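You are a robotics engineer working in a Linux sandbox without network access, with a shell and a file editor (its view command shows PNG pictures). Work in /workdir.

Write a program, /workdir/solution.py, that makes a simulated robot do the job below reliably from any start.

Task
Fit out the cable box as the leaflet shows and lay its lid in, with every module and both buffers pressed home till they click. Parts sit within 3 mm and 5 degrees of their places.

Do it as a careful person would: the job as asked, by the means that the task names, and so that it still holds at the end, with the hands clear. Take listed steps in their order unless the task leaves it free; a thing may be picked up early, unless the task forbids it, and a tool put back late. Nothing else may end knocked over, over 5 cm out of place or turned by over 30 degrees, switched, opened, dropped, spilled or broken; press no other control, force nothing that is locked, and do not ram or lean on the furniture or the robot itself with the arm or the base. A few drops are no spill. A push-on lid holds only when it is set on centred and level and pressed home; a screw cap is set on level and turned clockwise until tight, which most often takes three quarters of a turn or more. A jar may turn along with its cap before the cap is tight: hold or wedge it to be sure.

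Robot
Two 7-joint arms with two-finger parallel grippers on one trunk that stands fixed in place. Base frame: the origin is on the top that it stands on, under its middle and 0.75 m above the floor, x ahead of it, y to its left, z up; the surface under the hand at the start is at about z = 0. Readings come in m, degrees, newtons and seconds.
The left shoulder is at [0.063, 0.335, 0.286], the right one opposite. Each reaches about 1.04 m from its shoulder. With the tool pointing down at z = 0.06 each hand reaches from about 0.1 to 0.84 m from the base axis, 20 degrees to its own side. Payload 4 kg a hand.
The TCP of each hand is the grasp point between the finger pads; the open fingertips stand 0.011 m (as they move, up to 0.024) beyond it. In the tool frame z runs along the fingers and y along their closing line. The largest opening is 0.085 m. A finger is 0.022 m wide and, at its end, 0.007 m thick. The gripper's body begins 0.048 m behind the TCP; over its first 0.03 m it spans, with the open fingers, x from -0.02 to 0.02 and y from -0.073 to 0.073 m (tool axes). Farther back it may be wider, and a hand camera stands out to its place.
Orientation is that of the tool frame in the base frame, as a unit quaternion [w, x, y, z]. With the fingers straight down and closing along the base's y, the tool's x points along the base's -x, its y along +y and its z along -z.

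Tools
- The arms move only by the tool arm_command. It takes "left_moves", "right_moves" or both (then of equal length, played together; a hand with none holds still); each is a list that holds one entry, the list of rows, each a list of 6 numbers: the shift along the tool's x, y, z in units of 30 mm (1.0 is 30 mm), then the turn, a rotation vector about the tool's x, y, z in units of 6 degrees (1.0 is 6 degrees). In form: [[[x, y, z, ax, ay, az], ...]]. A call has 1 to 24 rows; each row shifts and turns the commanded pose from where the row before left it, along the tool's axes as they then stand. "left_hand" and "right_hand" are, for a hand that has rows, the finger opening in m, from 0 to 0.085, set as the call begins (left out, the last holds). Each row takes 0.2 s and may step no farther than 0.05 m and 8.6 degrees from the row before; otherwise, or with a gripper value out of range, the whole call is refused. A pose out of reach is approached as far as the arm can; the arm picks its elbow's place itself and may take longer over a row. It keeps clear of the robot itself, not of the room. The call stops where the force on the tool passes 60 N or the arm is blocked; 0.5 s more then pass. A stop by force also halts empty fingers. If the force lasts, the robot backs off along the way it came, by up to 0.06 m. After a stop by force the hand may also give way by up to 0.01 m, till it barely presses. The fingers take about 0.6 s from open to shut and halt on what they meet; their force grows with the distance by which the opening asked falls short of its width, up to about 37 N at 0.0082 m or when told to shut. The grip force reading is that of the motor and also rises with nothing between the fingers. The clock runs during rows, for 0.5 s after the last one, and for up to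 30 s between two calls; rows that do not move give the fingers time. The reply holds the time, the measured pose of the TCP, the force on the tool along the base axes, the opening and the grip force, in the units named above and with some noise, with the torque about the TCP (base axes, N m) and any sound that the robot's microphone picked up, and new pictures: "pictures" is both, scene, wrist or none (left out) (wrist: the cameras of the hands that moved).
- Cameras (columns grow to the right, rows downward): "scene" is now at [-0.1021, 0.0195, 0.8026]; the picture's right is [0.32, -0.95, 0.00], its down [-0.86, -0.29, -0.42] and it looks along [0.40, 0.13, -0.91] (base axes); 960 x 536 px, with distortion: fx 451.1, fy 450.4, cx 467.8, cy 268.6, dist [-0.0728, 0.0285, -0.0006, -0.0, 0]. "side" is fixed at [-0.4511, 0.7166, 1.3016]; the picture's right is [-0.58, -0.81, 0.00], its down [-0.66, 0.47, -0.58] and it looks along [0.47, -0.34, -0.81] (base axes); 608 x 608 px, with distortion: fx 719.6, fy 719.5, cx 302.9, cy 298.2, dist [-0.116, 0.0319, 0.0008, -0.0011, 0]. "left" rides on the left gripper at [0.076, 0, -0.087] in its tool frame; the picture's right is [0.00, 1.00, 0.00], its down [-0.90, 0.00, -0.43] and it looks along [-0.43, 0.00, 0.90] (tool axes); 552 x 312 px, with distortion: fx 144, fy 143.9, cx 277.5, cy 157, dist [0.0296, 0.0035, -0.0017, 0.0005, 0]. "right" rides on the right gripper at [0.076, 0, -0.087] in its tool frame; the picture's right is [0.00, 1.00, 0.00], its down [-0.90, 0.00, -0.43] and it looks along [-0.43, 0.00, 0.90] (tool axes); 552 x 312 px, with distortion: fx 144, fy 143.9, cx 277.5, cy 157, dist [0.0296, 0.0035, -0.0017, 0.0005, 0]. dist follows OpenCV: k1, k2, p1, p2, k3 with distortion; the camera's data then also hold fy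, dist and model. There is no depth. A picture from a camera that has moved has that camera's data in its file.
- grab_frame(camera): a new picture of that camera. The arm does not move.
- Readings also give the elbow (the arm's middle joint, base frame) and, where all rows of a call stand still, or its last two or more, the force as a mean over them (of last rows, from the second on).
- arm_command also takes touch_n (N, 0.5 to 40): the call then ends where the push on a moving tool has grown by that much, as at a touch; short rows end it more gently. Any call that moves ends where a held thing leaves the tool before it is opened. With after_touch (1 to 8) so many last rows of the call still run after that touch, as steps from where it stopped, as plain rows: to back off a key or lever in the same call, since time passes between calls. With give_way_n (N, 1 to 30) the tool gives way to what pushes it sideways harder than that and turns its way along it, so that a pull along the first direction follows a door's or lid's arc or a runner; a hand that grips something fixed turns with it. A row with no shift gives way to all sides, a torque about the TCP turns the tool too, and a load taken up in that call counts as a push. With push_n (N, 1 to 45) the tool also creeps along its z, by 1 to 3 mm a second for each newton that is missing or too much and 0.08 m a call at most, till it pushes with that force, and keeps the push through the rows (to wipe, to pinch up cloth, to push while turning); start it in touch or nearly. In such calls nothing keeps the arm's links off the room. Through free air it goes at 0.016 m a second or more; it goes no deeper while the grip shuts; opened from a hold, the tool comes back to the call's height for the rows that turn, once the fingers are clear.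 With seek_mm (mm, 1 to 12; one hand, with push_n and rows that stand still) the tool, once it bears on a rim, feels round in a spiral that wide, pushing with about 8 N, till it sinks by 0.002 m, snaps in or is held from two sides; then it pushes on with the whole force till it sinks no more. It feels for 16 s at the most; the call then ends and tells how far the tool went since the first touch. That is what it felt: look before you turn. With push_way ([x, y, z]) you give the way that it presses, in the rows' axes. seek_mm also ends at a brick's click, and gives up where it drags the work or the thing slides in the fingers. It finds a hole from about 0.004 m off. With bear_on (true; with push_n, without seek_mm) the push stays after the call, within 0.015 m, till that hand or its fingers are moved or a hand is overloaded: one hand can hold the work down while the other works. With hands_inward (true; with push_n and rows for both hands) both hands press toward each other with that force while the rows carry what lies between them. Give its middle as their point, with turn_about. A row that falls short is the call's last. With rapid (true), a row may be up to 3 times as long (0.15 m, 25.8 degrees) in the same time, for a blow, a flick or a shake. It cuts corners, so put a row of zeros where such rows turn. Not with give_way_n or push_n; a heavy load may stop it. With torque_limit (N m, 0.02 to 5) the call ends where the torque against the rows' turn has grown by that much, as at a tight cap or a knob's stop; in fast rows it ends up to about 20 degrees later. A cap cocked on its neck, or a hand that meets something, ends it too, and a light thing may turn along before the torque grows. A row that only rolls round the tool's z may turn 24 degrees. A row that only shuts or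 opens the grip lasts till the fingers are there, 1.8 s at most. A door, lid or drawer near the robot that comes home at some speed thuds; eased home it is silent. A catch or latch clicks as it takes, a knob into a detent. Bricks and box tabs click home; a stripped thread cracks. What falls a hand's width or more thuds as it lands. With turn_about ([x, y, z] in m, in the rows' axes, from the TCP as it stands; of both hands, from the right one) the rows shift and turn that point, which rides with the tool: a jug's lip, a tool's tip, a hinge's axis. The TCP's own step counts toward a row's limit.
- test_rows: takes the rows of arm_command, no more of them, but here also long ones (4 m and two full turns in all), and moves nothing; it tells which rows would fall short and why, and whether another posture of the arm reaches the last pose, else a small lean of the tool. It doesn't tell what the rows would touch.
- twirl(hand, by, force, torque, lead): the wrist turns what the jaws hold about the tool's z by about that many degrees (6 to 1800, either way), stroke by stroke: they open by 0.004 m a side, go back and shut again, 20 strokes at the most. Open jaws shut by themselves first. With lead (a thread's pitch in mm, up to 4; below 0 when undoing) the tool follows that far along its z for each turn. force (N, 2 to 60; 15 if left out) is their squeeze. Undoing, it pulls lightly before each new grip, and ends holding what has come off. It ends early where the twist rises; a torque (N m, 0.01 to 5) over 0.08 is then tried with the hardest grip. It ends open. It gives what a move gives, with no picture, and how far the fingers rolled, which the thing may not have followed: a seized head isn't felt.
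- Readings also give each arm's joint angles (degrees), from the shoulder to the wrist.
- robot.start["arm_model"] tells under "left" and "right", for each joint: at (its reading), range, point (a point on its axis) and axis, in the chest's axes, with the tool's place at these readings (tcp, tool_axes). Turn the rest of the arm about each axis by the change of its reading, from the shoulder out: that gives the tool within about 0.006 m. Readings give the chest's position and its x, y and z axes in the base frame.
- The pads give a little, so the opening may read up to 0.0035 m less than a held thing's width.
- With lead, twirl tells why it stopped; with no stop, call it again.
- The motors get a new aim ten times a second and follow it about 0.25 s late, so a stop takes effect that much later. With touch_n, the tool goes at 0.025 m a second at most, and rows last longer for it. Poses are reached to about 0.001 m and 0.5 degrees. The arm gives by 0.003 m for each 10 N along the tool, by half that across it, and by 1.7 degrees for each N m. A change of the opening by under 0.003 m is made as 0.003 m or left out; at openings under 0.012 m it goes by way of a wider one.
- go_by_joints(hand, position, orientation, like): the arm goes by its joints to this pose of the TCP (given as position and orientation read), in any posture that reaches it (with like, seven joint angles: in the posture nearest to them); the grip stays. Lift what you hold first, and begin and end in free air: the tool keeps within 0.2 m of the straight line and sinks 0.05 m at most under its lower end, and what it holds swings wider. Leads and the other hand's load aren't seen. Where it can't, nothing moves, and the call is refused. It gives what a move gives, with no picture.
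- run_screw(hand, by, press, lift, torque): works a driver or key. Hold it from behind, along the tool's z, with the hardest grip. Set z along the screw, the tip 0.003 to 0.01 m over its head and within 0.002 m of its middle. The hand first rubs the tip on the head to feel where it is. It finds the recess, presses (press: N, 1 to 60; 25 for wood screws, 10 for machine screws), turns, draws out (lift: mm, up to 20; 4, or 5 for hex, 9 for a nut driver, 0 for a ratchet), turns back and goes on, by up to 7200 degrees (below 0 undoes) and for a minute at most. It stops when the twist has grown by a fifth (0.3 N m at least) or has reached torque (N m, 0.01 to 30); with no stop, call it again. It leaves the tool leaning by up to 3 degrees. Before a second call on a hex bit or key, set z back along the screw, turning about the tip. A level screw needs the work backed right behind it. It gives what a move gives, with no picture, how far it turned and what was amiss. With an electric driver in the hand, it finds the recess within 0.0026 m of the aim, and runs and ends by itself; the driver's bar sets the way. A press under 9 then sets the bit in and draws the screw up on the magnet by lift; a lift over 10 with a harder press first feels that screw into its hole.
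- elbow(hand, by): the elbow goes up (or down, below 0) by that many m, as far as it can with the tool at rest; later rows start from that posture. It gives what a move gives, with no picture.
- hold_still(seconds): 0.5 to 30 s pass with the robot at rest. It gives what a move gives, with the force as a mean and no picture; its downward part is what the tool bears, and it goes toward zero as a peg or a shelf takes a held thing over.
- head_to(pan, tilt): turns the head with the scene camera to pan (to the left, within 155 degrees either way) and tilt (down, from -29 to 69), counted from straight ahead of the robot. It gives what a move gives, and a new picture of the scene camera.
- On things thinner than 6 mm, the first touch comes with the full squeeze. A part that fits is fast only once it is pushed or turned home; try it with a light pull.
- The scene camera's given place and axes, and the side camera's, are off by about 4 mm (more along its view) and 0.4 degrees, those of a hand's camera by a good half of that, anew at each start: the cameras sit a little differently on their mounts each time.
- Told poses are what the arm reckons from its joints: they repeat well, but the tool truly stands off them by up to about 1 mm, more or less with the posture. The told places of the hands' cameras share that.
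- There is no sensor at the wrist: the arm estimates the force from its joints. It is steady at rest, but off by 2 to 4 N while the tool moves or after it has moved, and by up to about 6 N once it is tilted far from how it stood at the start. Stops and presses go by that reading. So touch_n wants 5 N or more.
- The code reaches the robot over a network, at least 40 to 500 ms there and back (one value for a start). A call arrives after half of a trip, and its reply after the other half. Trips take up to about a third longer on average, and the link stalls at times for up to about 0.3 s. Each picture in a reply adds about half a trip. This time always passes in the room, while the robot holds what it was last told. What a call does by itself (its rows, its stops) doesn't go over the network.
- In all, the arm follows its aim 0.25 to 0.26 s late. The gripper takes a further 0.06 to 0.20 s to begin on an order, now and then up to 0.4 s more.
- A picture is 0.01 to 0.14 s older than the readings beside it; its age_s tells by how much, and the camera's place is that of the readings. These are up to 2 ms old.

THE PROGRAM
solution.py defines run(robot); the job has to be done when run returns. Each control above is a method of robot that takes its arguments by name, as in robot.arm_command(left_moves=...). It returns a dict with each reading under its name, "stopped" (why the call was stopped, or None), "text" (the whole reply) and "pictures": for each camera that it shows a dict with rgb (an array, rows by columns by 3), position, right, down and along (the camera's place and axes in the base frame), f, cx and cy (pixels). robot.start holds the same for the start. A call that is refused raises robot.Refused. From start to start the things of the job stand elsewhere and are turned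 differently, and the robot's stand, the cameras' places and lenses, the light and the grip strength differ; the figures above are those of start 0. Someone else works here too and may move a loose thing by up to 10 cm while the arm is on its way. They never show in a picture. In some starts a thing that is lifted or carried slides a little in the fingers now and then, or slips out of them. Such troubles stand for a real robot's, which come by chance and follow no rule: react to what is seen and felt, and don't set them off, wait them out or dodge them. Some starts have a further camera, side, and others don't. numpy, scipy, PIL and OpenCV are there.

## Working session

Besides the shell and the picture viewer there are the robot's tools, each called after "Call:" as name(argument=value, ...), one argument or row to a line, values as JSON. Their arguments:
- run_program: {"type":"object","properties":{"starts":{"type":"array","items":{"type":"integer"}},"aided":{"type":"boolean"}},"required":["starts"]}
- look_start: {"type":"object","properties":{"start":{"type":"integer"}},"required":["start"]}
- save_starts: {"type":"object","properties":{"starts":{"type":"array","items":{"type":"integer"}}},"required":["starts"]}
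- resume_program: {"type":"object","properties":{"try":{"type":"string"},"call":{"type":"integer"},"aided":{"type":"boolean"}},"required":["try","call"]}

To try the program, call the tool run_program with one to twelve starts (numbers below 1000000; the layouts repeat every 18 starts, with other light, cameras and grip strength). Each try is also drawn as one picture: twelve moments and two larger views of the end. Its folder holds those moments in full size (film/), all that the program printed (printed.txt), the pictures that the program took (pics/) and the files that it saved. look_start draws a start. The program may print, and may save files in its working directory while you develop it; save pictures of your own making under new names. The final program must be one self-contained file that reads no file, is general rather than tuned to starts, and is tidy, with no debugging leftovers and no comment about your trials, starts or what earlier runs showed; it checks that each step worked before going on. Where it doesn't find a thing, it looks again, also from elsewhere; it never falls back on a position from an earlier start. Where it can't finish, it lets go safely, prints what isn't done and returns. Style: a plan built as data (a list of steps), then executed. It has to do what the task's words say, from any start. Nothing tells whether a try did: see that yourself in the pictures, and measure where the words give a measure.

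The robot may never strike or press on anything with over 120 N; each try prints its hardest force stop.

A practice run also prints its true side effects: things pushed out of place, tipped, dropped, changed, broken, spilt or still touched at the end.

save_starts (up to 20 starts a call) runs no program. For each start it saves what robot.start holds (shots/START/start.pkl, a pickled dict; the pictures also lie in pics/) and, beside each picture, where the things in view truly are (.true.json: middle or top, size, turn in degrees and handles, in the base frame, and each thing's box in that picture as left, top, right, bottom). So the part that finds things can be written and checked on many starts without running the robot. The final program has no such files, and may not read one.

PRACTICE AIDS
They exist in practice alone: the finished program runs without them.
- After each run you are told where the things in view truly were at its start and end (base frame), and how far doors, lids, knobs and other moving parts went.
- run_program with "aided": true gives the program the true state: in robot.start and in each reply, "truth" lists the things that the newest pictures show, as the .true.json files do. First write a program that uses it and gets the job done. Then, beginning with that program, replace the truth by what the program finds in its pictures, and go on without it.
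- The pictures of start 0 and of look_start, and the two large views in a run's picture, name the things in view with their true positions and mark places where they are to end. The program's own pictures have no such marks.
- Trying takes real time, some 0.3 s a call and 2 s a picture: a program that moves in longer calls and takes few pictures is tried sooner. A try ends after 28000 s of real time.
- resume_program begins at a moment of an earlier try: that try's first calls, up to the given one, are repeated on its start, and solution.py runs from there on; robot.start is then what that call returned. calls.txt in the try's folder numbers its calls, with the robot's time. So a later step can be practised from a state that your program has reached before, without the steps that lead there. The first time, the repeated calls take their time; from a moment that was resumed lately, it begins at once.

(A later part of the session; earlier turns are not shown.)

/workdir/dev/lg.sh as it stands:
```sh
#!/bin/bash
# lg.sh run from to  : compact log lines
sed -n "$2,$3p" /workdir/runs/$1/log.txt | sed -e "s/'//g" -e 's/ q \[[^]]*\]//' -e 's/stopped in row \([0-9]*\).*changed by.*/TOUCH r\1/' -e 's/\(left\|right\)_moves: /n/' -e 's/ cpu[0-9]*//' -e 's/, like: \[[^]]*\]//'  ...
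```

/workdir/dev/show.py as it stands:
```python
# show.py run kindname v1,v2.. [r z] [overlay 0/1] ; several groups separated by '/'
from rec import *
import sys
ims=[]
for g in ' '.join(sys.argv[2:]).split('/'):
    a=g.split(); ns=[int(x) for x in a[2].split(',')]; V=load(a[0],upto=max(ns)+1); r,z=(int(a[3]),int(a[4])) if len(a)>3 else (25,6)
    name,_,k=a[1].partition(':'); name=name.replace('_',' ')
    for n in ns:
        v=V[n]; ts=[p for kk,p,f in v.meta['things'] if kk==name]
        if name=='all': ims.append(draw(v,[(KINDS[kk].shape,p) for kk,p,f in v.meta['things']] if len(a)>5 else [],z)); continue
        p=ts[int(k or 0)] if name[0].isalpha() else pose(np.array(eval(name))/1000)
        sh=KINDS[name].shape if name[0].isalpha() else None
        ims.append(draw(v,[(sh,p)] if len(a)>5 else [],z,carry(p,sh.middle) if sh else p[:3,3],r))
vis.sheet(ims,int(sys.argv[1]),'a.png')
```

```bash
cd /workdir && n=$(grep -n "STEP lay the lid" runs/025_start54/log.txt | cut -d: -f1); dev/lg.sh 025_start54 $n $((n+140)) 190 | grep -v "go_"
```

```text
STEP lay the lid into the frame call 493
c495 t1112 arm {n1, pictures: wrist} (357.6 -45.0 138.7 -210.0 0.2) F [1.0, -0.6, -1.0] w20.2 v102
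c497 t1114 arm {n1, pictures: wrist} (243.3 -95.8 100.2 -240.1 0.3) F [0.5, -2.6, -0.1] w20.2 v103
note lid (365.7 -50.0 -0.5 -269.0 0.0) sup 0.71 shown 513 score 0.57 ok
move lid right SEAT take 0.8 (365.7 -50.0 32.1 -89.0 0.0) op27 give 0.7 (204.9 119.5 93.1 -90.5 0.0) op27 0.3s
c498 t1116 arm {n1, right_hand: 0.027} (58.9 -201.4 1277.0 -34.7 28.2) F [1.3, 2.1, 0.6] w25.9
c504 t1129 arm {n1, pictures: wrist} (365.8 -50.0 98.0 -89.0 0.2) F [2.6, 0.9, 1.2] w25.9 v104
note lid (366.4 -50.1 -0.5 -269.4 0.0) sup 0.82 shown 145 score 0.00 ok
c505 t1130 arm {n1} (365.7 -49.9 98.1 -89.5 0.3) F [2.5, 1.2, 0.9] w25.9
c506 t1133 arm {n13, touch_n: 6} (367.1 -50.0 38.4 -89.5 0.4) F [1.8, -0.1, 2.7] w25.9
c507 t1134 arm {n3, touch_n: 6} (367.2 -50.4 31.7 -89.0 0.2) F [1.7, 0.3, 1.8] w25.9
c508 t1135 arm {n1, right_hand: 0.0} (367.0 -50.5 31.6 -89.0 0.2) F [1.6, 0.7, 1.5] w6.8
c509 t1136 arm {n2} (366.4 -50.2 38.1 -89.0 0.3) F [-1.0, 1.7, -5.1] w6.8
c510 t1138 arm {n6} (366.0 -49.7 99.3 -89.0 0.2) F [2.9, 0.8, -6.5] w6.8
c513 t1142 arm {n1, pictures: wrist} (204.2 119.9 163.0 -90.5 0.2) F [1.2, -1.1, -7.9] w6.8 v105
c514 grab_frame {camera: scene} v106
c515 grab_frame {camera: side} v107
note lid (205.4 119.8 130.6 -90.4 0.2) sup 0.89 shown 260 score 0.00 ok
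hold [-0.1  1.1 -0.2] [ 0.2  0.2 -0.1]
note frame (195.9 121.1 42.5 -90.5 0.0) sup 0.90 shown 232 score 0.00 ok
c516 t1145 arm {n13, touch_n: 6} (205.1 120.7 102.6 -90.5 0.6) F [1.8, 1.7, -4.6] w6.8
c517 t1146 arm {n1, pictures: wrist} (205.1 120.7 103.1 -90.5 0.4) F [1.7, 1.7, -4.6] w6.8 v108
c518 grab_frame {camera: scene} v109
c519 grab_frame {camera: side} v110
note lid (205.8 120.5 70.8 -90.5 0.4) sup 0.86 shown 258 score 0.00 ok
hold [-0.   0.8 -0.3] [0.3 0.4 0. ]
note frame (196.3 121.3 42.5 -90.6 0.0) sup 0.85 shown 354 score 0.00 ok
c520 t1147 arm {n1, touch_n: 6} (205.2 121.7 102.9 -91.0 0.6) F [1.0, 1.3, -5.1] w6.8
c521 t1148 arm {n3, touch_n: 6} (204.6 121.2 99.1 -90.4 0.6) F [1.6, -0.1, -7.0] w6.8
c522 t1151 arm {n9, touch_n: 6} (205.0 121.5 92.8 -90.4 0.2) F [1.7, 0.0, -5.5] w6.8  TOUCH r8
c523 t1152 arm {n4, touch_n: 6} (204.9 121.3 92.8 -90.4 0.2) F [2.0, 0.7, -6.2] w6.8  TOUCH r4
entered True [ 0.  -0.7 -0. ]
c524 t1153 arm {n1, right_hand: 0.027} (204.9 121.6 93.2 -90.3 0.9) F [1.6, 1.3, -1.8] w26.6
c525 t1154 arm {n2} (205.1 121.2 103.0 -90.3 0.9) F [1.0, -0.8, -1.9] w26.6
c526 t1156 arm {n6} (205.1 119.7 163.3 -90.4 0.2) F [1.8, 1.3, 0.6] w26.6
misfit lid aside 0.6 high -0.0 askew 0.4
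c527 t1156 arm {n1, pictures: wrist} (205.1 119.7 162.8 -90.4 0.2) F [1.9, 1.3, 0.5] w26.6 v111
note frame (196.7 120.7 42.5 -90.2 0.0) sup 0.83 shown 220 score 0.00 ok
c529 t1158 arm {n1, pictures: wrist} (206.6 111.0 199.5 -89.8 0.1) F [3.1, 0.7, -0.9] w26.6 v112
c531 t1161 arm {n1, pictures: wrist} (307.2 37.8 161.0 -120.1 0.1) F [1.8, 2.6, 0.3] w26.6 v113
note frame (196.5 121.0 42.5 -90.3 0.0) sup 0.81 shown 504 score 0.00 ok
note lid (204.9 117.7 60.5 -90.5 0.0) sup 0.87 shown 314 score 0.64 ok
misfit lid aside 3.6 high -0.0 askew 0.2
move lid right SEAT take 0.7 (204.9 117.7 93.1 -90.5 0.0) op27 give 0.7 (206.5 120.9 93.1 -90.3 0.0) op27 0.3s
c532 t1162 arm {n1, right_hand: 0.027} (307.1 37.7 160.9 -120.1 0.1) F [1.7, 2.6, 0.2] w26.6
c535 t1165 arm {n1, pictures: wrist} (204.8 117.7 163.0 -90.8 0.0) F [1.0, 0.1, 0.8] w26.6 v114
note lid (204.9 117.2 60.5 -90.6 0.0) sup 0.88 shown 155 score 0.00 ok
c536 t1166 arm {n1} (204.8 117.7 163.0 -90.3 0.2) F [1.6, -0.6, 0.7] w26.6
c537 t1169 arm {n12, touch_n: 6} (204.3 116.9 103.0 -90.3 0.0) F [1.6, -0.6, 1.2] w26.6
c538 t1170 arm {n4, touch_n: 6} (205.7 117.3 93.2 -90.8 0.2) F [1.9, -2.6, 1.8] w26.6
c539 t1171 arm {n1, right_hand: 0.0} (205.7 117.1 93.0 -90.6 0.2) F [1.7, -2.7, 1.6] w7.2
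c540 t1172 arm {n2} (205.7 116.8 104.2 -90.8 0.1) F [1.5, -1.7, -6.2] w7.2
c541 t1174 arm {n5} (204.7 117.7 162.4 -90.8 0.1) F [1.6, -0.5, -5.9] w6.8
c544 t1175 arm {n1, pictures: wrist} (206.0 120.9 162.9 -90.3 0.3) F [0.4, -0.4, -5.3] w6.8 v115
c545 grab_frame {camera: scene} v116
c546 grab_frame {camera: side} v117
note lid (206.9 120.9 130.3 89.8 0.2) sup 0.81 shown 259 score 0.00 ok
hold [ 0.1  0.9 -0. ] [ 0.   0.4 -0.1]
note frame (196.1 121.3 42.5 -90.5 0.0) sup 0.91 shown 233 score 0.00 ok
c547 t1179 arm {n12, touch_n: 6} (204.8 122.0 102.7 -90.3 0.3) F [1.0, 1.5, -3.9] w6.8
c548 t1180 arm {n1, pictures: wrist} (204.9 122.1 103.1 -90.3 0.3) F [1.1, 1.4, -4.0] w6.8 v118
c549 grab_frame {camera: scene} v119
c550 grab_frame {camera: side} v120
note lid (205.6 122.1 70.7 89.7 0.7) sup 0.83 shown 252 score 0.00 ok
hold [ 0.1  0.8 -0.2] [0.4 0.6 0. ]
note frame (196.2 121.5 42.5 -90.6 0.0) sup 0.83 shown 353 score 0.00 ok
c551 t1181 arm {n1, touch_n: 6} (205.3 121.5 102.9 -90.8 0.7) F [2.1, 0.8, -4.6] w6.8
c552 t1182 arm {n3, touch_n: 6} (205.5 121.6 99.2 -90.8 0.7) F [0.8, 0.8, -4.5] w6.8
c553 t1184 arm {n9, touch_n: 6} (205.4 122.4 95.4 -90.6 0.6) F [1.6, -0.4, -4.1] w6.8  TOUCH r7
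c554 t1185 arm {n6, touch_n: 6} (205.3 122.3 95.2 -90.6 0.4) F [2.0, 0.1, -4.9] w6.8  TOUCH r4
c555 t1203 arm {n2, push_n: 10, seek_mm: 4, push_way: [0.001, -0.007, 1.0]} (203.8 117.7 92.6 -90.8 2.7) F [10.1, -3.7, 3.2] w6.8   []
c556 t1204 arm {n4, touch_n: 6} (204.0 117.2 92.8 -90.8 2.7) F [2.2, -0.6, -3.6] w6.8  TOUCH r3
c557 t1205 arm {n4, touch_n: 6} (204.0 118.0 92.8 -90.8 2.7) F [1.6, -0.4, -4.7] w6.8  TOUCH r3
entered True [ 4.7 -1.1 -0.1]
c558 t1206 arm {n1, right_hand: 0.027} (204.0 118.0 93.0 -90.8 2.7) F [2.0, -1.2, -0.2] w26.6
c559 t1207 arm {n2} (204.0 118.1 103.6 -90.8 2.6) F [1.5, -1.1, -0.1] w26.6
c560 t1209 arm {n5} (206.1 120.8 162.4 -90.3 0.1) F [1.5, -0.3, -0.1] w26.6
misfit lid aside 4.6 high -0.1 askew 2.0
c561 t1209 arm {n1, pictures: wrist} (206.0 120.8 161.9 -90.3 0.2) F [1.5, -0.4, -0.1] w26.6 v121
note frame (195.9 121.4 42.5 -90.5 0.0) sup 0.70 shown 240 score 0.00 ok
c563 t1212 arm {n1, pictures: wrist} (205.5 111.5 199.7 -90.3 0.2) F [1.7, -0.3, 1.5] w26.6 v122
c565 t1214 arm {n1, pictures: wrist} (306.6 38.4 161.6 -119.8 0.0) F [2.1, 2.6, -2.0] w26.6 v123
note frame (195.3 121.4 42.5 -90.7 0.0) sup 0.82 shown 505 score 0.00 ok
note lid (203.7 117.8 60.5 -90.9 0.0) sup 0.88 shown 313 score 0.64 ok
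misfit lid aside 3.9 high -0.0 askew 0.2
move lid right SEAT take 0.7 (203.7 117.8 93.1 -90.9 0.0) op27 give 0.7 (205.3 121.3 93.1 -90.7 0.0) op27 0.3s
c566 t1215 arm {n1, right_hand: 0.027} (306.6 38.3 161.5 -119.8 0.0) F [2.1, 2.6, -2.0] w26.6
c569 t1218 arm {n1, pictures: wrist} (203.7 117.6 163.3 -90.6 0.2) F [0.6, 0.4, 0.8] w26.6 v124
note lid (204.1 117.5 60.5 -91.0 0.0) sup 0.88 shown 154 score 0.00 ok
c570 t1218 arm {n1} (203.8 117.6 163.3 -91.1 0.2) F [1.4, 0.2, 0.4] w26.6
c571 t1222 arm {n13, touch_n: 6} (203.3 117.7 103.6 -91.1 0.2) F [1.7, 1.7, 0.7] w26.6
c572 t1223 arm {n4, touch_n: 6} (204.4 118.4 92.4 -91.1 0.4) F [0.3, -0.4, 1.0] w26.6
c573 t1224 arm {n1, right_hand: 0.0} (204.4 118.5 92.4 -91.0 0.4) F [0.4, -0.4, 1.4] w7.2
c574 t1225 arm {n2} (204.4 118.2 103.0 -91.1 0.5) F [1.7, -0.4, -6.2] w7.2
c575 t1227 arm {n6} (203.9 118.0 164.2 -90.6 0.1) F [1.8, 0.3, -7.2] w6.8
c578 t1228 arm {n1, pictures: wrist} (205.2 121.1 163.2 -90.6 0.1) F [1.1, -0.5, -5.9] w6.8 v125
```

```bash
cd /workdir && grep -n -i "force on the tool\|passed\|over 60\|stopped" runs/025_start57/log.txt runs/025_start58/log.txt | grep -v "changed by" | grep -v "it sank" | sed -e 's/ q \[[^]]*\]//' | cut -c1-330; grep -nE "^(STEP| boxshift| move|PRINT While)" runs/025_start58/log.txt | tail -14 | cut -c1-230
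```

```text
runs/025_start57/log.txt:425:   c283 t857 cpu220 arm {'left_moves': 23} (227.1 -146.3 28.9 | yaw -228.7 tilt 1.2) F [-2.5, 2.4, 7.2] w87.6 ['heard: snap'] stopped in row 22 (left hand): the force on the tool passed its limit at 72 N (the readings are from after the stop); the commanded pose is now the me 
runs/025_start57/log.txt:583:   c391 t1107 cpu228 arm {'left_moves': 23, 'touch_n': 40} (298.9 -227.6 56.4 | yaw -228.5 tilt 2.0) F [0.5, -1.3, 1.0] w34.5 ['heard: snap'] stopped in row 13 (left hand): the force on the tool passed its limit at 60 N (the readings are from after the stop); the commanded pose is now the me 
runs/025_start58/log.txt:285:   c181 t484 cpu111 arm {'right_moves': 23, 'touch_n': 40} (229.4 -395.2 40.0 | yaw -134.6 tilt 30.3) F [-0.8, 3.5, 1.5] w45.2 ['heard: snap'] stopped in row 9 (right hand): the force on the tool passed its limit at 60 N (the readings are from after the stop); the commanded pose is now the me 
runs/025_start58/log.txt:513:   c326 t796 cpu132 go_ {'hand': 'right', 'like': [12.0, 13.0, -1.0, 136.0, -3.0, 49.0, 28.0]} (172.8 -218.5 127.4 | yaw -120.0 tilt 18.6) F [1.0, 0.2, 1.4] w0.0 ['heard: thud'] stopped (right hand): the held thing left the tool; the commanded pose is now the measured one 
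runs/025_start58/log.txt:646:   c423 t1076 cpu202 arm {'left_moves': 1} (-255.7 24.5 32.4 | yaw -17.5 tilt 0.4) F [0.4, 0.8, -0.3] w0.0  stopped in row 1 (left hand): the force on the tool passed its limit at 60 N (the readings are from after the stop); the commanded pose is now the mea 
runs/025_start58/log.txt:648:   c424 t1077 cpu202 go_ {'hand': 'left', 'like': [133.0, 29.0, 0.0, 108.0, 0.0, 43.0, 47.0]} (-255.8 24.4 32.6 | yaw -17.5 tilt 0.5) F [0.7, 1.1, -0.7] w0.0  stopped (left hand): the held thing left the tool; the commanded pose is now the measured one 
runs/025_start58/log.txt:771:   c509 t1320 cpu265 go_ {'hand': 'right', 'like': [134.0, 38.0, 0.0, 98.0, -0.0, 44.0, 1.0]} (-234.7 41.3 95.8 | yaw -96.3 tilt 10.6) F [-0.1, 1.5, 1.6] w0.0  stopped (right hand): the held thing left the tool; the commanded pose is now the measured one 
363: move data module right SEAT take 0.7 (503.0 -468.5 30.9 | yaw -219.5 tilt 30.0) op65 give 2.3 (143.6 -489.8 38.9 | yaw 45.4 tilt 30.0) op65 0.3s
426:STEP slide a grommet into the left notch call 270
436: move grommet right SEAT take 2.7 (-122.1 25.5 25.5 | yaw -92.4 tilt 45.0) op32 give 1.4 (336.2 -292.9 53.5 | yaw -224.5 tilt 45.0) op24 1.9s
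488:STEP slide a grommet into the right notch call 307
497: move grommet right SEAT take 0.3 (-253.6 -47.9 29.9 | yaw 0.0 tilt 15.0) op32 give 1.1 (108.3 -513.2 57.9 | yaw -224.6 tilt 15.0) op24 0.6s
514:PRINT While trying to slide a grommet into the right notch: the grommet slipped out of the fingers.
562: move grommet left via (-273.7 25.1 10.2 | yaw 0.0 tilt 90.0) take 3.6 (74.3 -209.3 17.2 | yaw 17.8 tilt 45.0) op50 give 3.5 (-293.8 10.1 30.3 | yaw 0.0 tilt 45.0) op50 32.5s
587:PRINT While trying to slide a grommet into the right notch: the grommet slipped out of the fingers.
628: move grommet left via (294.6 -198.4 -2.9 | yaw 90.0 tilt 90.0) take 0.3 (-256.7 25.4 15.7 | yaw -17.7 tilt 0.0) op58 give 0.1 (294.6 -183.4 15.7 | yaw -270.0 tilt 0.0) op58 28.4s
647:PRINT While trying to slide a grommet into the right notch: the grommet slipped out of the fingers.
688: move grommet left via (-263.1 20.7 -2.9 | yaw -135.0 tilt 90.0) take 0.4 (-263.3 10.0 15.7 | yaw -194.4 tilt 0.0) op58 give 0.1 (-273.7 10.1 15.7 | yaw 45.0 tilt 0.0) op58 27.6s
708:PRINT While trying to slide a grommet into the right notch: the fingers did not close on the grommet as they should.
755: move grommet right via (-263.1 -0.5 -2.9 | yaw -225.0 tilt 90.0) take 0.5 (-278.3 -84.2 15.7 | yaw -166.6 tilt 0.0) op58 give 0.1 (-273.7 10.1 15.7 | yaw -45.0 tilt 0.0) op58 27.4s
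772:PRINT While trying to slide a grommet into the right notch: the grommet slipped out of the fingers.
```

```bash
cd /workdir && n=$(grep -n "STEP lay the lid" runs/025_start54/log.txt | cut -d: -f1); dev/lg.sh 025_start54 $((n+140)) 2000 150 | grep -E "misfit|entered|seek|PRINT|note lid.*score 0.[1-9]|note frame.*shown [45]"; dev/lg.sh 025_start58 562 772 170 | grep -vE "pictures|grab_frame" | awk '/^move/{p=1} p{print} /^PRINT/{p=0}' | grep -v "go_.* w\(58\|5[0-9]\|49\)" | cut -c1-150
```

```text
entered True [-0.8  0.3  1.8]
misfit lid aside 0.8 high 1.8 askew 0.7
note frame (195.6 121.0 42.5 -90.8 0.0) sup 0.75 shown 504 score 0.00 ok
note lid (204.7 115.7 62.1 -91.5 1.3) sup 0.79 shown 297 score 0.58 ok
misfit lid aside 5.4 high 1.6 askew 1.5
c620 t1290 arm {n2, push_n: 10, seek_mm: 4, push_way: [-0.009, -0.003, 1.0]} (204.0 120.5 95.6 -91.1 0.3) F [2.8, 0.9, 0.4] w6.8   []
c624 t1311 arm {n2, push_n: 10, seek_mm: 4, push_way: [0.004, 0.001, 1.0]} (204.0 117.0 95.6 -93.1 0.4) F [-0.1, 0.3, 0.2] w6.8   []
entered False [-0.2  0.8 16.4]
c639 t1340 arm {n2, push_n: 10, seek_mm: 4, push_way: [0.01, -0.001, 1.0]} (207.8 121.9 95.3 -90.2 1.4) F [2.6, -1.0, 2.9] w6.8   []
c642 t1360 arm {n2, push_n: 10, seek_mm: 4, push_way: [0.024, 0.001, 1.0]} (209.0 121.5 95.3 -89.8 1.4) F [1.8, 0.8, -0.2] w6.8   []
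entered True [0.8 2.1 2.2]
misfit lid aside 2.2 high 2.2 askew 0.5
note frame (199.8 120.1 42.5 -90.2 0.0) sup 0.78 shown 504 score 0.00 ok
note lid (208.4 121.5 62.0 -90.6 1.1) sup 0.86 shown 311 score 0.62 ok
misfit lid aside 1.8 high 1.5 askew 1.2
PRINT Done: lay the lid into the frame.
move grommet left via (-273.7 25.1 10.2 0.0 90.0) take 3.6 (74.3 -209.3 17.2 17.8 45.0) op50 give 3.5 (-293.8 10.1 30.3 0.0 45.0) op50 32.5s
c360 t897 arm {n1, left_hand: 0.05} (2.6 -138.1 26.6 59.9 0.2) F [1.4, 0.7, 0.8] w50.0
note grommet (53.0 -200.7 -2.9 -251.7 90.0) sup 0.90 shown 33 score 0.00 ok
c365 t906 arm {n1} (117.8 -195.9 65.0 18.0 44.8) F [0.7, -0.4, 1.0] w50.0
c366 t909 arm {n12, touch_n: 6} (76.0 -208.8 24.1 18.2 45.1) F [1.1, -0.4, 2.2] w50.0
c367 t912 arm {n15, touch_n: 6} (76.0 -208.7 13.9 18.2 45.1) F [0.8, 0.3, 1.4] w50.4  TOUCH r12
c368 t913 arm {n8, touch_n: 6} (76.0 -208.7 14.0 18.2 45.1) F [-0.4, -1.0, 1.2] w50.4  TOUCH r4
c369 t914 arm {n1} (76.4 -207.9 17.0 18.7 45.1) F [-0.1, -1.5, 1.1] w50.0
c370 t916 arm {n1, left_hand: 0.0} (76.6 -207.9 17.3 18.7 45.1) F [0.7, -0.5, 1.2] w29.6
c371 t916 arm {n1} (76.3 -208.6 22.8 18.6 45.1) F [0.6, -0.4, 0.0] w29.6
c372 t918 arm {n5} (115.3 -196.2 66.4 17.8 44.9) F [0.2, -0.6, 1.9] w29.6
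c373 t923 go_ {hand: left} (178.9 133.1 129.5 -14.5 0.2) F [-0.6, 0.5, -0.1] w29.6
c374 t928 go_ {hand: left} (-56.0 235.4 99.6 20.9 17.6) F [1.0, 0.6, 1.3] w29.6
c375 t933 go_ {hand: left} (-293.9 10.6 95.6 -0.1 44.8) F [1.9, 2.0, 1.6] w29.6
c377 t936 arm {n12, touch_n: 6} (-294.0 9.5 36.1 0.0 45.2) F [0.2, 1.4, 2.3] w29.6
c378 t938 arm {n8, touch_n: 6} (-293.8 9.9 32.3 0.1 45.2) F [1.9, 1.6, 1.9] w29.6  TOUCH r7
c379 t939 arm {n6, touch_n: 6} (-294.0 9.7 32.1 -0.0 45.0) F [0.8, 1.2, 1.8] w0.0  TOUCH r4
c380 t940 arm {n1} (-293.4 9.4 36.4 0.0 45.0) F [0.8, 1.4, 1.0] w0.0
c381 t942 arm {n5} (-293.5 10.6 96.2 0.0 45.0) F [1.4, 1.3, 1.5] w0.0
PRINT While trying to slide a grommet into the right notch: the grommet slipped out of the fingers.
move grommet left via (294.6 -198.4 -2.9 90.0 90.0) take 0.3 (-256.7 25.4 15.7 -17.7 0.0) op58 give 0.1 (294.6 -183.4 15.7 -270.0 0.0) op58 28.4s
c408 t1042 arm {n1, left_hand: 0.058} (-31.9 239.8 1276.8 -45.1 28.0) F [4.2, -2.2, 5.9] w58.0
c409 t1045 go_ {hand: right} (-628.0 14.9 538.1 12.3 61.7) F [0.3, 1.1, 1.5] w0.0
c410 t1047 go_ {hand: right} (-392.5 -251.4 1171.7 -47.5 48.3) F [-1.9, 0.2, 1.2] w0.0
c411 t1050 go_ {hand: right} (-31.9 -239.8 1276.1 -90.5 27.8) F [-1.9, 0.5, 0.4] w0.0
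note grommet (-270.9 30.1 -2.9 -197.6 90.0) sup 0.88 shown 35 score 0.00 ok
c417 t1065 arm {n1} (-256.8 25.6 81.9 -17.6 0.2) F [0.5, 0.8, -0.2] w58.0
c418 t1068 arm {n13, touch_n: 6} (-257.2 25.2 21.7 -17.5 0.5) F [-0.8, 2.3, 1.9] w58.0
c419 t1071 arm {n16, touch_n: 6} (-257.4 25.7 10.6 -17.6 0.3) F [0.4, 0.1, 3.0] w58.4  TOUCH r11
c420 t1072 arm {n8, touch_n: 6} (-257.5 25.3 10.6 -17.5 0.3) F [0.6, 1.0, 2.4] w58.4  TOUCH r4
c421 t1073 arm {n1} (-255.6 25.6 16.0 -17.5 0.5) F [0.2, 0.2, -0.2] w58.0
c422 t1074 arm {n1, left_hand: 0.0} (-255.6 26.2 16.5 -17.6 0.1) F [0.2, 1.7, 3.2] w37.6
c423 t1076 arm {n1} (-255.7 24.5 32.4 -17.5 0.4) F [0.4, 0.8, -0.3] w0.0  stopped in row 1 (left hand): the force on the tool passed its limit at 60 N
PRINT While trying to slide a grommet into the right notch: the grommet slipped out of the fingers.
move grommet left via (-263.1 20.7 -2.9 -135.0 90.0) take 0.4 (-263.3 10.0 15.7 -194.4 0.0) op58 give 0.1 (-273.7 10.1 15.7 45.0 0.0) op58 27.6s
c450 t1166 arm {n1, left_hand: 0.058} (-32.2 240.4 1277.0 81.8 28.0) F [3.4, -2.5, 6.6] w57.6
c451 t1168 go_ {hand: right} (-562.2 115.0 546.8 37.5 65.1) F [-1.2, 1.2, 1.1] w0.0
c452 t1171 go_ {hand: right} (-338.8 -101.6 1173.2 -86.4 48.3) F [-1.7, -0.3, 3.0] w0.0
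c453 t1172 go_ {hand: right} (-52.6 -266.9 1276.5 -93.1 28.4) F [-2.9, 0.1, 1.1] w0.0
note grommet (-278.5 13.3 -2.9 -194.5 90.0) sup 0.90 shown 42 score 0.00 ok
c459 t1186 arm {n1} (-263.9 9.7 80.9 -194.3 0.1) F [-0.1, 1.3, -0.1] w57.6
c460 t1189 arm {n12, touch_n: 6} (-264.4 9.5 21.8 -194.3 0.0) F [-0.2, 1.4, 1.5] w57.6
c461 t1192 arm {n16, touch_n: 6} (-264.3 9.6 10.6 -194.3 0.0) F [-0.1, 1.2, 0.9] w58.0  TOUCH r12
c462 t1194 arm {n9, touch_n: 6} (-264.3 9.6 10.6 -194.3 0.0) F [0.5, 1.8, 1.0] w58.0  TOUCH r4
c463 t1194 arm {n1} (-263.2 9.3 16.1 -194.7 0.2) F [-1.3, 0.9, 0.1] w57.6
c464 t1196 arm {n1, left_hand: 0.0} (-263.7 8.8 29.7 -194.8 0.5) F [5.6, 4.3, 30.0] w21.6
c465 t1198 arm {n1, left_hand: 0.058} (-263.8 8.9 29.9 -194.7 0.5) F [0.8, -0.1, 0.6] w58.4
c466 t1199 arm {n5} (-263.0 10.7 68.0 -194.2 0.2) F [-0.5, 1.4, -0.8] w58.4
PRINT While trying to slide a grommet into the right notch: the fingers did not close on the grommet as they should.
move grommet right via (-263.1 -0.5 -2.9 -225.0 90.0) take 0.5 (-278.3 -84.2 15.7 -166.6 0.0) op58 give 0.1 (-273.7 10.1 15.7 -45.0 0.0) op58 27.4s
c496 t1298 arm {n1, right_hand: 0.058} (-290.7 -83.2 60.3 -179.9 20.1) F [-0.6, 1.0, 1.4] w58.0
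note grommet (-292.5 -87.8 -2.9 -166.7 90.0) sup 0.83 shown 30 score 0.00 ok
c500 t1303 arm {n1} (-277.7 -83.9 81.7 -167.0 0.4) F [1.1, 0.7, 2.5] w58.0
c501 t1306 arm {n13, touch_n: 6} (-278.2 -84.5 21.2 -166.4 0.2) F [-0.3, -1.0, 2.3] w58.0
c502 t1309 arm {n16, touch_n: 6} (-278.0 -84.2 10.7 -166.4 0.1) F [0.1, 1.1, 3.3] w58.0  TOUCH r10
c503 t1310 arm {n9, touch_n: 6} (-278.4 -83.9 10.7 -166.4 0.1) F [0.6, 0.9, 2.6] w58.0  TOUCH r4
c504 t1311 arm {n1} (-277.4 -84.8 15.7 -167.0 0.1) F [0.4, 1.2, 0.9] w58.0
c505 t1312 arm {n1, right_hand: 0.0} (-277.6 -84.8 16.4 -167.0 0.1) F [0.6, 0.0, 2.3] w38.0
c506 t1313 arm {n1} (-277.1 -85.0 20.8 -167.0 0.1) F [0.2, 1.0, 2.0] w38.0
c507 t1314 arm {n6} (-278.7 -84.2 82.3 -166.6 0.1) F [-0.3, 1.0, 0.6] w38.0
c508 t1316 go_ {hand: right} (-197.8 76.9 124.8 -148.1 21.9) F [-0.3, 0.3, 1.4] w38.0
c509 t1320 go_ {hand: right} (-234.7 41.3 95.8 -96.3 10.6) F [-0.1, 1.5, 1.6] w0.0  stopped (right hand): the held thing left the tool; the commanded 
PRINT While trying to slide a grommet into the right notch: the grommet slipped out of the fingers.
```

```bash
cd /workdir && sed -n '1,127p;150,218p' src/25_shapes.py
```

```text
# ---------------------------------------------------------------- shapes of the parts

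EDGE_STEP = 3 * MM
DOWN = turn(y=180)
ALONG_X, ALONG_Y, ALONG_Z = turn(z=90), turn(), turn(x=90)


def line(start, end, bulge=(0, 0, 0)):
    """Samples of an edge, each a point, a direction and, on a round wall, the wall's normal."""
    way = np.subtract(end, start)
    count = max(1, round(np.linalg.norm(way) / EDGE_STEP))
    return [(start + way * (index + 0.5) / count, unit(way), bulge) for index in range(count)]


def loop(points):
    return [sample for start, end in zip(points, np.roll(points, -1, 0)) for sample in line(start, end)]


def oblong(x, y, z):
    (left, front), (right, back) = extent(x, y)
    return loop([(left, front, z * MM), (right, front, z * MM), (right, back, z * MM), (left, back, z * MM)])


def spokes(count):
    return spins(np.array([0, 0, 1]), np.arange(count) * 2 * np.pi / count)[:, :, 0]


def ring(radius, z, x=0, y=0):
    return [((spoke * radius + (x, y, z)) * MM, np.cross((0, 0, 1), spoke), (0, 0, 0))
            for spoke in spokes(max(8, round(2 * np.pi * radius * MM / EDGE_STEP)))]


def barrel(radius, z):
    walls = [line((spoke * radius + (0, 0, z[0])) * MM, (spoke * radius + (0, 0, z[1])) * MM, spoke)
             for spoke in spokes(24)]
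    return sum(walls, ring(radius, z[0]) + ring(radius, z[1]))


def rims(solids):
    """Samples of the outer edges of a union of boxes."""
    samples = []
    for place, half, _ in solids.parts:
        for first, second in itertools.combinations(CORNERS, 2):
            if (first != second).sum() == 1:
                edge = line(carry(place, first * half), carry(place, second * half))
                around = (CORNERS * (first == second)) @ place[:3, :3].T * 0.2 * MM
                inside = solids.gaps(np.array(edge)[:, :1] + around) < 0
                samples += itertools.compress(edge, inside.sum(1) == 2)
    return samples


@dataclass(eq=False)
class Grasp:
    tool: np.ndarray
    width: float
    cost: float
    spares: tuple


def fingertip(opening):
    """How far the fingertips stand beyond the TCP."""
    return np.sqrt(0.05715 ** 2 - (opening / 2 - 0.0055) ** 2) - 0.033


@cache
def hand_solids(opening):
    """The gripper and its camera in the tool frame."""
    half, tip = opening / 2 / MM, fingertip(opening) / MM
    joint, knee = np.array([0, half + 26, tip - 51]), np.array([0, 55 + half / 5.3, -60 - half / 1.7])
    finger = (block(11, (half, half + 7), (tip - 37, tip)) + block(7.5, (half + 1, half + 13), (tip - 37, tip - 6.5), 1)
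              + block(14, (half, half + 26), (tip - 54, tip - 37), 4)
              + rod((joint + (6, 0, 0)) * MM, (knee + (6, 0, 0)) * MM, 9 * MM).paired("x"))
    return (finger.paired("y") + block(21, 56, (-102, -47), 15) + rod((0, 0, -0.12), (0, 0, -0.31), 0.046)
            + block((-56, -28), 22, (-120, -78), 8) + block((36, 103), 22, (-119, -75), 20)
            + block((28, 80), 48, (-168, -135), 12))


def pinches(point, closing, width, holds, leans=range(-165, 181, 15), spares=(20, 12, 7), cost=0):
    """Grasps round a point. A hold tells how far the fingertips reach past it, and how far they lie beside it;
    a spare by how much wider the fingers may open."""
    frame = pose(np.array(point) * MM) @ closing
    return [Grasp(frame @ turn(y=lean) @ DOWN @ turn(z=flip) @ shift(beside * MM, 0, past * MM - fingertip(width * MM)),
                  width * MM, rank, spares)
            for rank, (past, beside) in enumerate(holds, cost) for lean in leans for flip in (0, 180)]


def pokes(point, closing=ALONG_Y, width=0):
    """Poses of the fingertips just over a point on a part's top, from which to press on it."""
    return pinches(point, closing, width, [(-8, 0)], range(-30, 31, 15), (0,))


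class Shape:
    """A rigid part. Its x runs along the box, its y to the box's back and its z up from its foot."""

    def __init__(self, solids, edges, grasps=(), rests=(), symmetry=1, presses=()):
        self.solids, self.edges, self.presses = solids, np.array(edges, float), presses
        self.corners = solids.corners()
        self.middle = (self.corners.min(0) + self.corners.max(0)) / 2
        self.radius = np.linalg.norm(self.corners - self.middle, axis=1).max()
        self.likes = [turn(z=360 * index / symmetry) for index in range(symmetry)]
        self.rests = [self.laid(rest) for rest in rests]
        lying = np.reshape([rest @ like for rest in self.rests for like in self.likes], (-1, 4, 4))
        self.grasps = [grasp for grasp in grasps if hand_solids(grasp.width).bottoms(lying @ grasp.tool).max() > 0]

    def laid(self, attitude):
        """The pose in which the part, turned like this, lies on a table with its middle over the origin."""
        x, y, _ = attitude[:3, :3] @ self.middle
        return pose((-x, -y, -(self.edges[:, 0] @ attitude[2, :3]).min()), attitude[:3, :3])

    def showing(self, eye, edges):
        """Which of the edge samples show from an eye that is given in the part's frame."""
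        grazing = np.abs((unit(edges[:, 0] - eye) * edges[:, 2]).sum(1)) < np.sin(np.pi / 24)
        return grazing & ~self.solids.hide(eye, edges[:, 0])

    @cached_property
    def sketch(self):
        """A few edge samples, directions all round, and which samples show from each direction."""
        edges = self.edges[np.random.default_rng(0).permutation(len(self.edges))[:180]]
        sights = unit(np.array([way for way in itertools.product(range(-4, 5), repeat=3) if 4 in np.abs(way)]))
        return edges, sights, np.array([self.showing(self.middle + sight * (0.2 + self.radius), edges)
                                        for sight in sights])


UPRIGHT, OVERTURNED = turn(), turn(y=180)
ANY_FACE = (UPRIGHT, turn(y=90), turn(x=90), OVERTURNED)


def lid_shape():
    solids = block(159, 50.5, (0, 3)) + block(35, 3, (3, 18))
    grasps = pinches((0, 0, 12), ALONG_Y, 6.5, [(7, 0), (3.5, 0), (1, 0), (-1, 0)], range(-45, 46, 15))
    return Shape(solids, rims(solids), grasps, [UPRIGHT], 2, pokes((0, 0, 18)))


def module_shape():
    solids = block(20.3, 18.3, (0, 17)) + block(22.3, 22.3, (17, 33))
    grasps = (pinches((0, 0, 27), ALONG_Y, 45, [(7, 0), (3, 0)]) + pinches((0, 0, 27), ALONG_X, 45, [(7, 0), (3, 0)])
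              + pinches((0, 0, 5), ALONG_Y, 36.6, [(4, 0)], range(135, 226, 15))
              + pinches((0, 0, 5), ALONG_X, 40.6, [(4, 0)], range(135, 226, 15))
              + pinches((0, 0, 16.5), ALONG_Z, 33, [(-8, 0)], cost=3))
    return Shape(solids, rims(solids), grasps, ANY_FACE, 2, pokes((0, 0, 33), width=33))


def grommet_shape():
    solids = block((1.75, 5.8), 18.9, (0, 30)).paired("x") + block(1.75, 14.6, (4, 30))
    grasps = (pinches((0, 0, 22), ALONG_X, 12, [(7, 0), (3, 0)]) + pinches((0, 0, 8), ALONG_X, 12, [(7, 0)], range(135, 226, 15))
              + pinches((0, 0, 15), ALONG_Y, 38, [(4, 0), (-1, 0), (-4.5, 0)])
              + pinches((0, 0, 15), ALONG_Z, 30, [(4, 0), (-5, 0)], cost=3))
    return Shape(solids, rims(solids), grasps, ANY_FACE, 2, pokes((0, 0, 30), ALONG_X))


def grommet_contrasts():
    """Pairs of a paler and a darker point: on the ring of each face, and across the groove in the foot."""
    rings = [[(x, 9.3 * y, 16.3 + 9.3 * z), (x, 9.3 * y, 13.3 + 9.3 * z)] for x in (-5.8, 5.8) for y, z, _ in spokes(24)]
    groove = [[(x, y, 0), (0, y, 0)] for x in (-3.8, 3.8) for y in range(-12, 13, 3)]
    return np.array(rings + groove) * MM


BUFFER_DRUMS = ((2.75, (0, 6.3)), (6.4, (6.3, 18)))


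def buffer_shape():
    grasps = (pinches((0, 0, 15), ALONG_Y, 12.5, [(2, 6)], [30])
              + pinches((0, 0, 12), ALONG_Y, 12.5, [(4.5, 0), (3, 6), (3, -6)], range(45, 181, 15))
              + pinches((0, 0, 9), ALONG_Z, 18, [(4.5, 0), (3, 7), (3, -7)], [90], cost=2))
    for skew, middle, width in ((22, 12, 16), (72, 9, 19.5)):
        for closing in (turn(x=skew), turn(x=-skew)):
            grasps += pinches((0, 0, middle), closing, width, [(4.5, 0), (3, 6), (3, -6)], range(45, 136, 15), cost=4)
    return Shape(joined(drum(*size) for size in BUFFER_DRUMS), sum((barrel(*size) for size in BUFFER_DRUMS), []),
                 grasps, [turn(y=90), OVERTURNED], 24, pokes((0, 0, 18)))


def holder_shape():
    solids = block(45, 18, (0, 12))
    return Shape(solids, rims(solids), rests=[UPRIGHT, turn(x=90)], symmetry=2)


@dataclass(eq=False)
class Kind:
    name: str
    shape: Shape
    colour: str = None
    marks: list = ()
    twin: np.ndarray = None


MODULE, QUARTER = module_shape(), turn(z=90)
BOX = Kind("box", box_shape())
FRAME = Kind("frame", frame_shape())
LID = Kind("lid", lid_shape())
SWITCH = Kind("switch", MODULE, "red", oblong(10, 15.5, 33), QUARTER)
SOCKET = Kind("socket", MODULE, "black", oblong(2, (15.7, 19.7), 33) + oblong(2, (-19.7, -15.7), 33), QUARTER)
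CHARGER = Kind("charger", MODULE, "blue", oblong(7, (5.2, 11.2), 33) + oblong(7, (-11.2, -5.2), 33), QUARTER)
DATA = Kind("data module", MODULE, "white", oblong(6.5, 5.25, 33), QUARTER)
GROMMET = Kind("grommet", grommet_shape(), "black", grommet_contrasts(), raised(OVERTURNED, 30 * MM))
BUFFER = Kind("buffer", buffer_shape(), "pale")
HOLDER = Kind("buffer holder", holder_shape(), "wood")
```

```bash
cd /workdir && for f in runs/0{17,18,19,20,21,22,23,24,25}_*/log.txt; do [ -f $f ] && awk -v f=$(echo $f | sed 's/runs\/0//;s/_start/./;s/\/log.txt//') '/^ move grommet/{if(s)print s" ok"; s=""; if($0!~/op(32|24|19) give/){match($0,/take [^g]*/); s=f" "substr($0,RSTART,RLENGTH)}} /^ move [^g]/{if(s)print s" ok"; s=""} s&&/_hand.: 0.0}/{match($0,/ w[0-9.]*/); s=s substr($0,RSTART,RLENGTH)} s&&/^PRINT While/{print s" FAIL "substr($0,60); s=""}' $f; done | cut -c1-150; echo; for f in runs/0{17,18,19,20,21,22,23,24,25}_*/log.txt; do [ -f $f ] && echo $(echo $f | sed 's/runs\/0//;s/_start/./;s/\/log.txt//') $(grep "misfit lid" $f | awk '{printf "%s/%s/%s  ",$4,$6,$8}') " FR " $(grep "misfit frame" $f | awk '{printf "%s/%s/%s  ",$4,$6,$8}') " GR " $(grep "misfit grommet" $f | awk '{printf "%s/%s/%s  ",$4,$6,$8}'); done | cut -c1-200
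```

```text
17.0 take 1.5 (-22.0 309.2 27.1 | yaw 18.7 tilt 45.0) op58  w38.0 ok
18.18 take 1.5 (-20.7 307.6 28.3 | yaw 18.4 tilt 45.0) op58  FAIL there is no clear way for the arm.
18.18 take 3.3 (-17.0 308.8 31.2 | yaw 18.5 tilt 30.0) op58  w37.8 FAIL there is no clear way for the arm.
22.22 take 0.7 (-131.8 13.2 22.5 | yaw -2.5 tilt 30.0) op58  w38.0 ok
22.26 take 0.8 (203.4 411.4 29.0 | yaw -263.4 tilt 15.0) op58  w38.0 ok
23.41 take 1.4 (101.8 258.6 19.6 | yaw -230.9 tilt 30.0) op58  w38.0 FAIL the grommet slipped out of the fingers.
23.41 take 1.3 (116.5 244.5 19.6 | yaw -228.3 tilt 30.0) op58  w38.0 ok
23.50 take 1.3 (220.3 412.0 25.5 | yaw -187.2 tilt 30.0) op58  w38.0 ok
23.51 take 1.4 (-106.9 -19.9 24.5 | yaw 26.5 tilt 45.0) op58  w38.0 ok
25.54 take 1.5 (-21.1 307.8 27.6 | yaw 19.0 tilt 45.0) op58  w38.2 ok
25.58 take 3.6 (74.3 -209.3 17.2 | yaw 17.8 tilt 45.0) op50  w29.6 FAIL  the grommet slipped out of the fingers.
25.58 take 0.3 (-256.7 25.4 15.7 | yaw -17.7 tilt 0.0) op58  w37.6 FAIL  the grommet slipped out of the fingers.
25.58 take 0.4 (-263.3 10.0 15.7 | yaw -194.4 tilt 0.0) op58  w21.6 FAIL  the fingers did not close on the grommet as they should.
25.58 take 0.5 (-278.3 -84.2 15.7 | yaw -166.6 tilt 0.0) op58  w38.0 FAIL  the grommet slipped out of the fingers.

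17.0  FR  0.3/0.4/0.2  GR  1.0/-1.0/1.7 1.0/-0.3/1.2
17.2  FR  1.0/0.4/0.3  GR  0.6/1.0/1.6 0.8/1.7/2.7
18.18 1.0/-0.0/0.1  FR  1.1/-0.0/0.2  GR  1.0/-0.0/0.7 0.2/-0.0/0.0
18.20 0.1/-0.0/0.0  FR  0.7/-0.0/0.2  GR  0.4/1.5/1.4 0.5/-0.0/0.2
18.23  FR   GR 
18.24  FR  0.5/-0.0/0.2  GR  0.4/-0.0/0.4 0.1/-0.0/0.2
18.29  FR   GR 
18.30  FR  0.3/-0.0/0.1  GR  0.2/-0.0/0.6 0.5/-0.0/0.5
19.20  FR   GR 
20.20  FR   GR 
21.20  FR   GR 
22.19 1.8/3.0/0.6 1.1/-0.0/0.2  FR  0.2/-0.0/0.0  GR  0.7/-0.0/0.8 0.1/-0.0/0.5
22.20 1.5/0.0/0.2  FR  1.3/0.0/0.3  GR  0.6/0.0/0.7 0.3/0.0/0.4
22.21 2.4/0.7/0.9  FR  1.5/1.1/0.9  GR  0.5/-1.5/0.9 0.5/2.9/0.9
22.22 0.6/-0.0/0.3  FR  0.2/-0.0/0.1  GR  0.4/-0.0/0.2 0.4/-0.0/0.5
22.25 0.9/0.0/0.2  FR  0.2/-0.0/0.0  GR  0.2/0.0/0.1 0.8/0.0/0.2
22.26 4.7/1.3/2.2 4.9/2.2/0.9 2.4/2.5/1.0  FR  0.6/-0.0/0.4  GR  0.5/-0.0/0.0 0.1/-0.0/0.5
22.28 2.3/-0.4/2.9  FR  2.5/-0.0/0.1  GR  0.8/-0.0/0.2 0.6/-0.0/0.1
22.30 1.2/0.0/0.0  FR  0.8/-0.0/0.0  GR  0.3/0.0/0.2 0.4/0.0/0.5
23.41  FR   GR 
23.42  FR  0.5/0.5/0.3 0.2/-0.0/0.2  GR  1.3/0.2/0.8 0.7/-0.0/0.1 1.5/-0.1/0.3 0.4/-0.0/0.9
23.47  FR   GR 
23.49 1.3/0.1/1.5 2.6/-0.0/0.0  FR  0.9/1.1/0.2 0.4/-0.0/0.0  GR  0.2/0.0/0.6 0.3/-0.0/0.2 0.9/0.1/0.3 0.4/-0.0/0.1
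23.50  FR  0.8/1.9/0.3 0.4/0.0/0.0  GR  0.4/-0.0/0.3 0.4/0.0/0.0 0.1/0.1/0.7 0.6/0.0/0.3
23.51 0.1/1.7/0.4 2.4/2.9/0.8  FR  0.5/-0.7/0.5 0.2/0.0/0.0  GR  0.3/0.1/0.2 0.3/1.0/1.9 0.2/0.1/0.5 0.2/0.0/0.2
23.52 0.9/1.0/0.6 0.4/2.4/0.2  FR  0.1/-0.6/0.4 0.7/-0.0/0.1  GR  0.1/0.6/0.3 0.4/-0.0/0.8 0.7/0.5/0.7 0.7/-0.0/0.1
24.39  FR   GR 
24.45  FR  0.8/1.1/0.3 0.2/0.0/0.1  GR  0.2/0.4/0.3 0.4/0.0/0.0 0.3/-0.4/0.5 0.4/0.0/0.6
24.53 0.9/0.8/0.2 1.6/-0.0/0.1  FR  0.4/-0.3/0.5 0.6/-0.0/0.0  GR  0.3/0.6/0.5 0.4/-0.0/0.0 0.4/2.6/0.3 0.3/-0.0/0.5 0.2/0.0/0.2
24.59 0.7/2.0/0.4 0.5/-0.1/1.2  FR  1.0/-0.6/0.6 0.4/-0.0/0.0  GR  0.2/-1.3/0.3 1.1/0.0/0.2 0.8/0.5/0.4 0.1/0.0/0.0
24.60 0.6/0.7/0.2 1.7/-0.0/0.2  FR  0.6/-0.0/0.4 0.6/-0.0/0.0  GR  0.1/-0.1/0.4 0.6/-0.0/0.6 0.4/0.7/0.4 0.2/-0.0/0.4
24.65 0.3/0.1/0.4 2.7/-0.0/0.0  FR  0.4/-0.4/0.4 0.7/-0.0/0.0  GR  0.2/0.2/0.4 0.4/-0.0/0.5 1.1/0.9/0.7 0.4/-0.0/0.9
25.54 0.6/-0.0/0.4 3.6/-0.0/0.2 4.6/-0.1/2.0 3.9/-0.0/0.2 0.8/1.8/0.7 5.4/1.6/1.5 2.2/2.2/0.5 1.8/1.5/1.2  FR  0.1/0.9/0.2 1.1/-0.0/0.3  GR  0.4/-0.1/0.6 0.5/0.0/0.1 0.3/-0.3/0.2 0.8/0.0/0.7
25.55 2.5/-0.2/0.5 1.0/-0.0/0.2  FR  0.3/1.4/0.6 0.1/-0.0/0.1  GR  0.3/0.2/0.4 0.7/-0.0/0.6 0.3/-0.1/0.2 0.8/-0.0/0.4
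25.56 0.7/0.3/0.3 2.8/-0.0/0.0  FR  0.4/0.4/0.1 1.0/1.3/0.4  GR  0.0/0.1/0.2 1.0/2.8/2.1 0.3/-0.0/0.3 0.6/-0.8/0.6
25.57 0.4/0.7/0.2 2.6/0.0/0.1  FR  0.5/1.0/0.3 1.9/-0.0/0.2  GR  0.5/0.5/0.3 0.5/0.0/0.4 0.2/-0.2/0.2 0.3/0.0/0.0
25.58  FR   GR  0.9/-0.1/0.3 1.0/-0.0/0.4
25.63 0.3/0.5/0.3 1.6/-0.2/2.0  FR  0.4/2.0/0.5 0.5/-0.0/0.1  GR  0.3/1.3/0.3 0.5/-0.0/0.4 0.7/-0.7/0.4 0.5/-0.0/0.2
```

```bash
cd /workdir/dev && OMP_NUM_THREADS=1 python show.py 2 025_start54 lid 108,112,113,114 155 2 1
```

```text
(no output)
```

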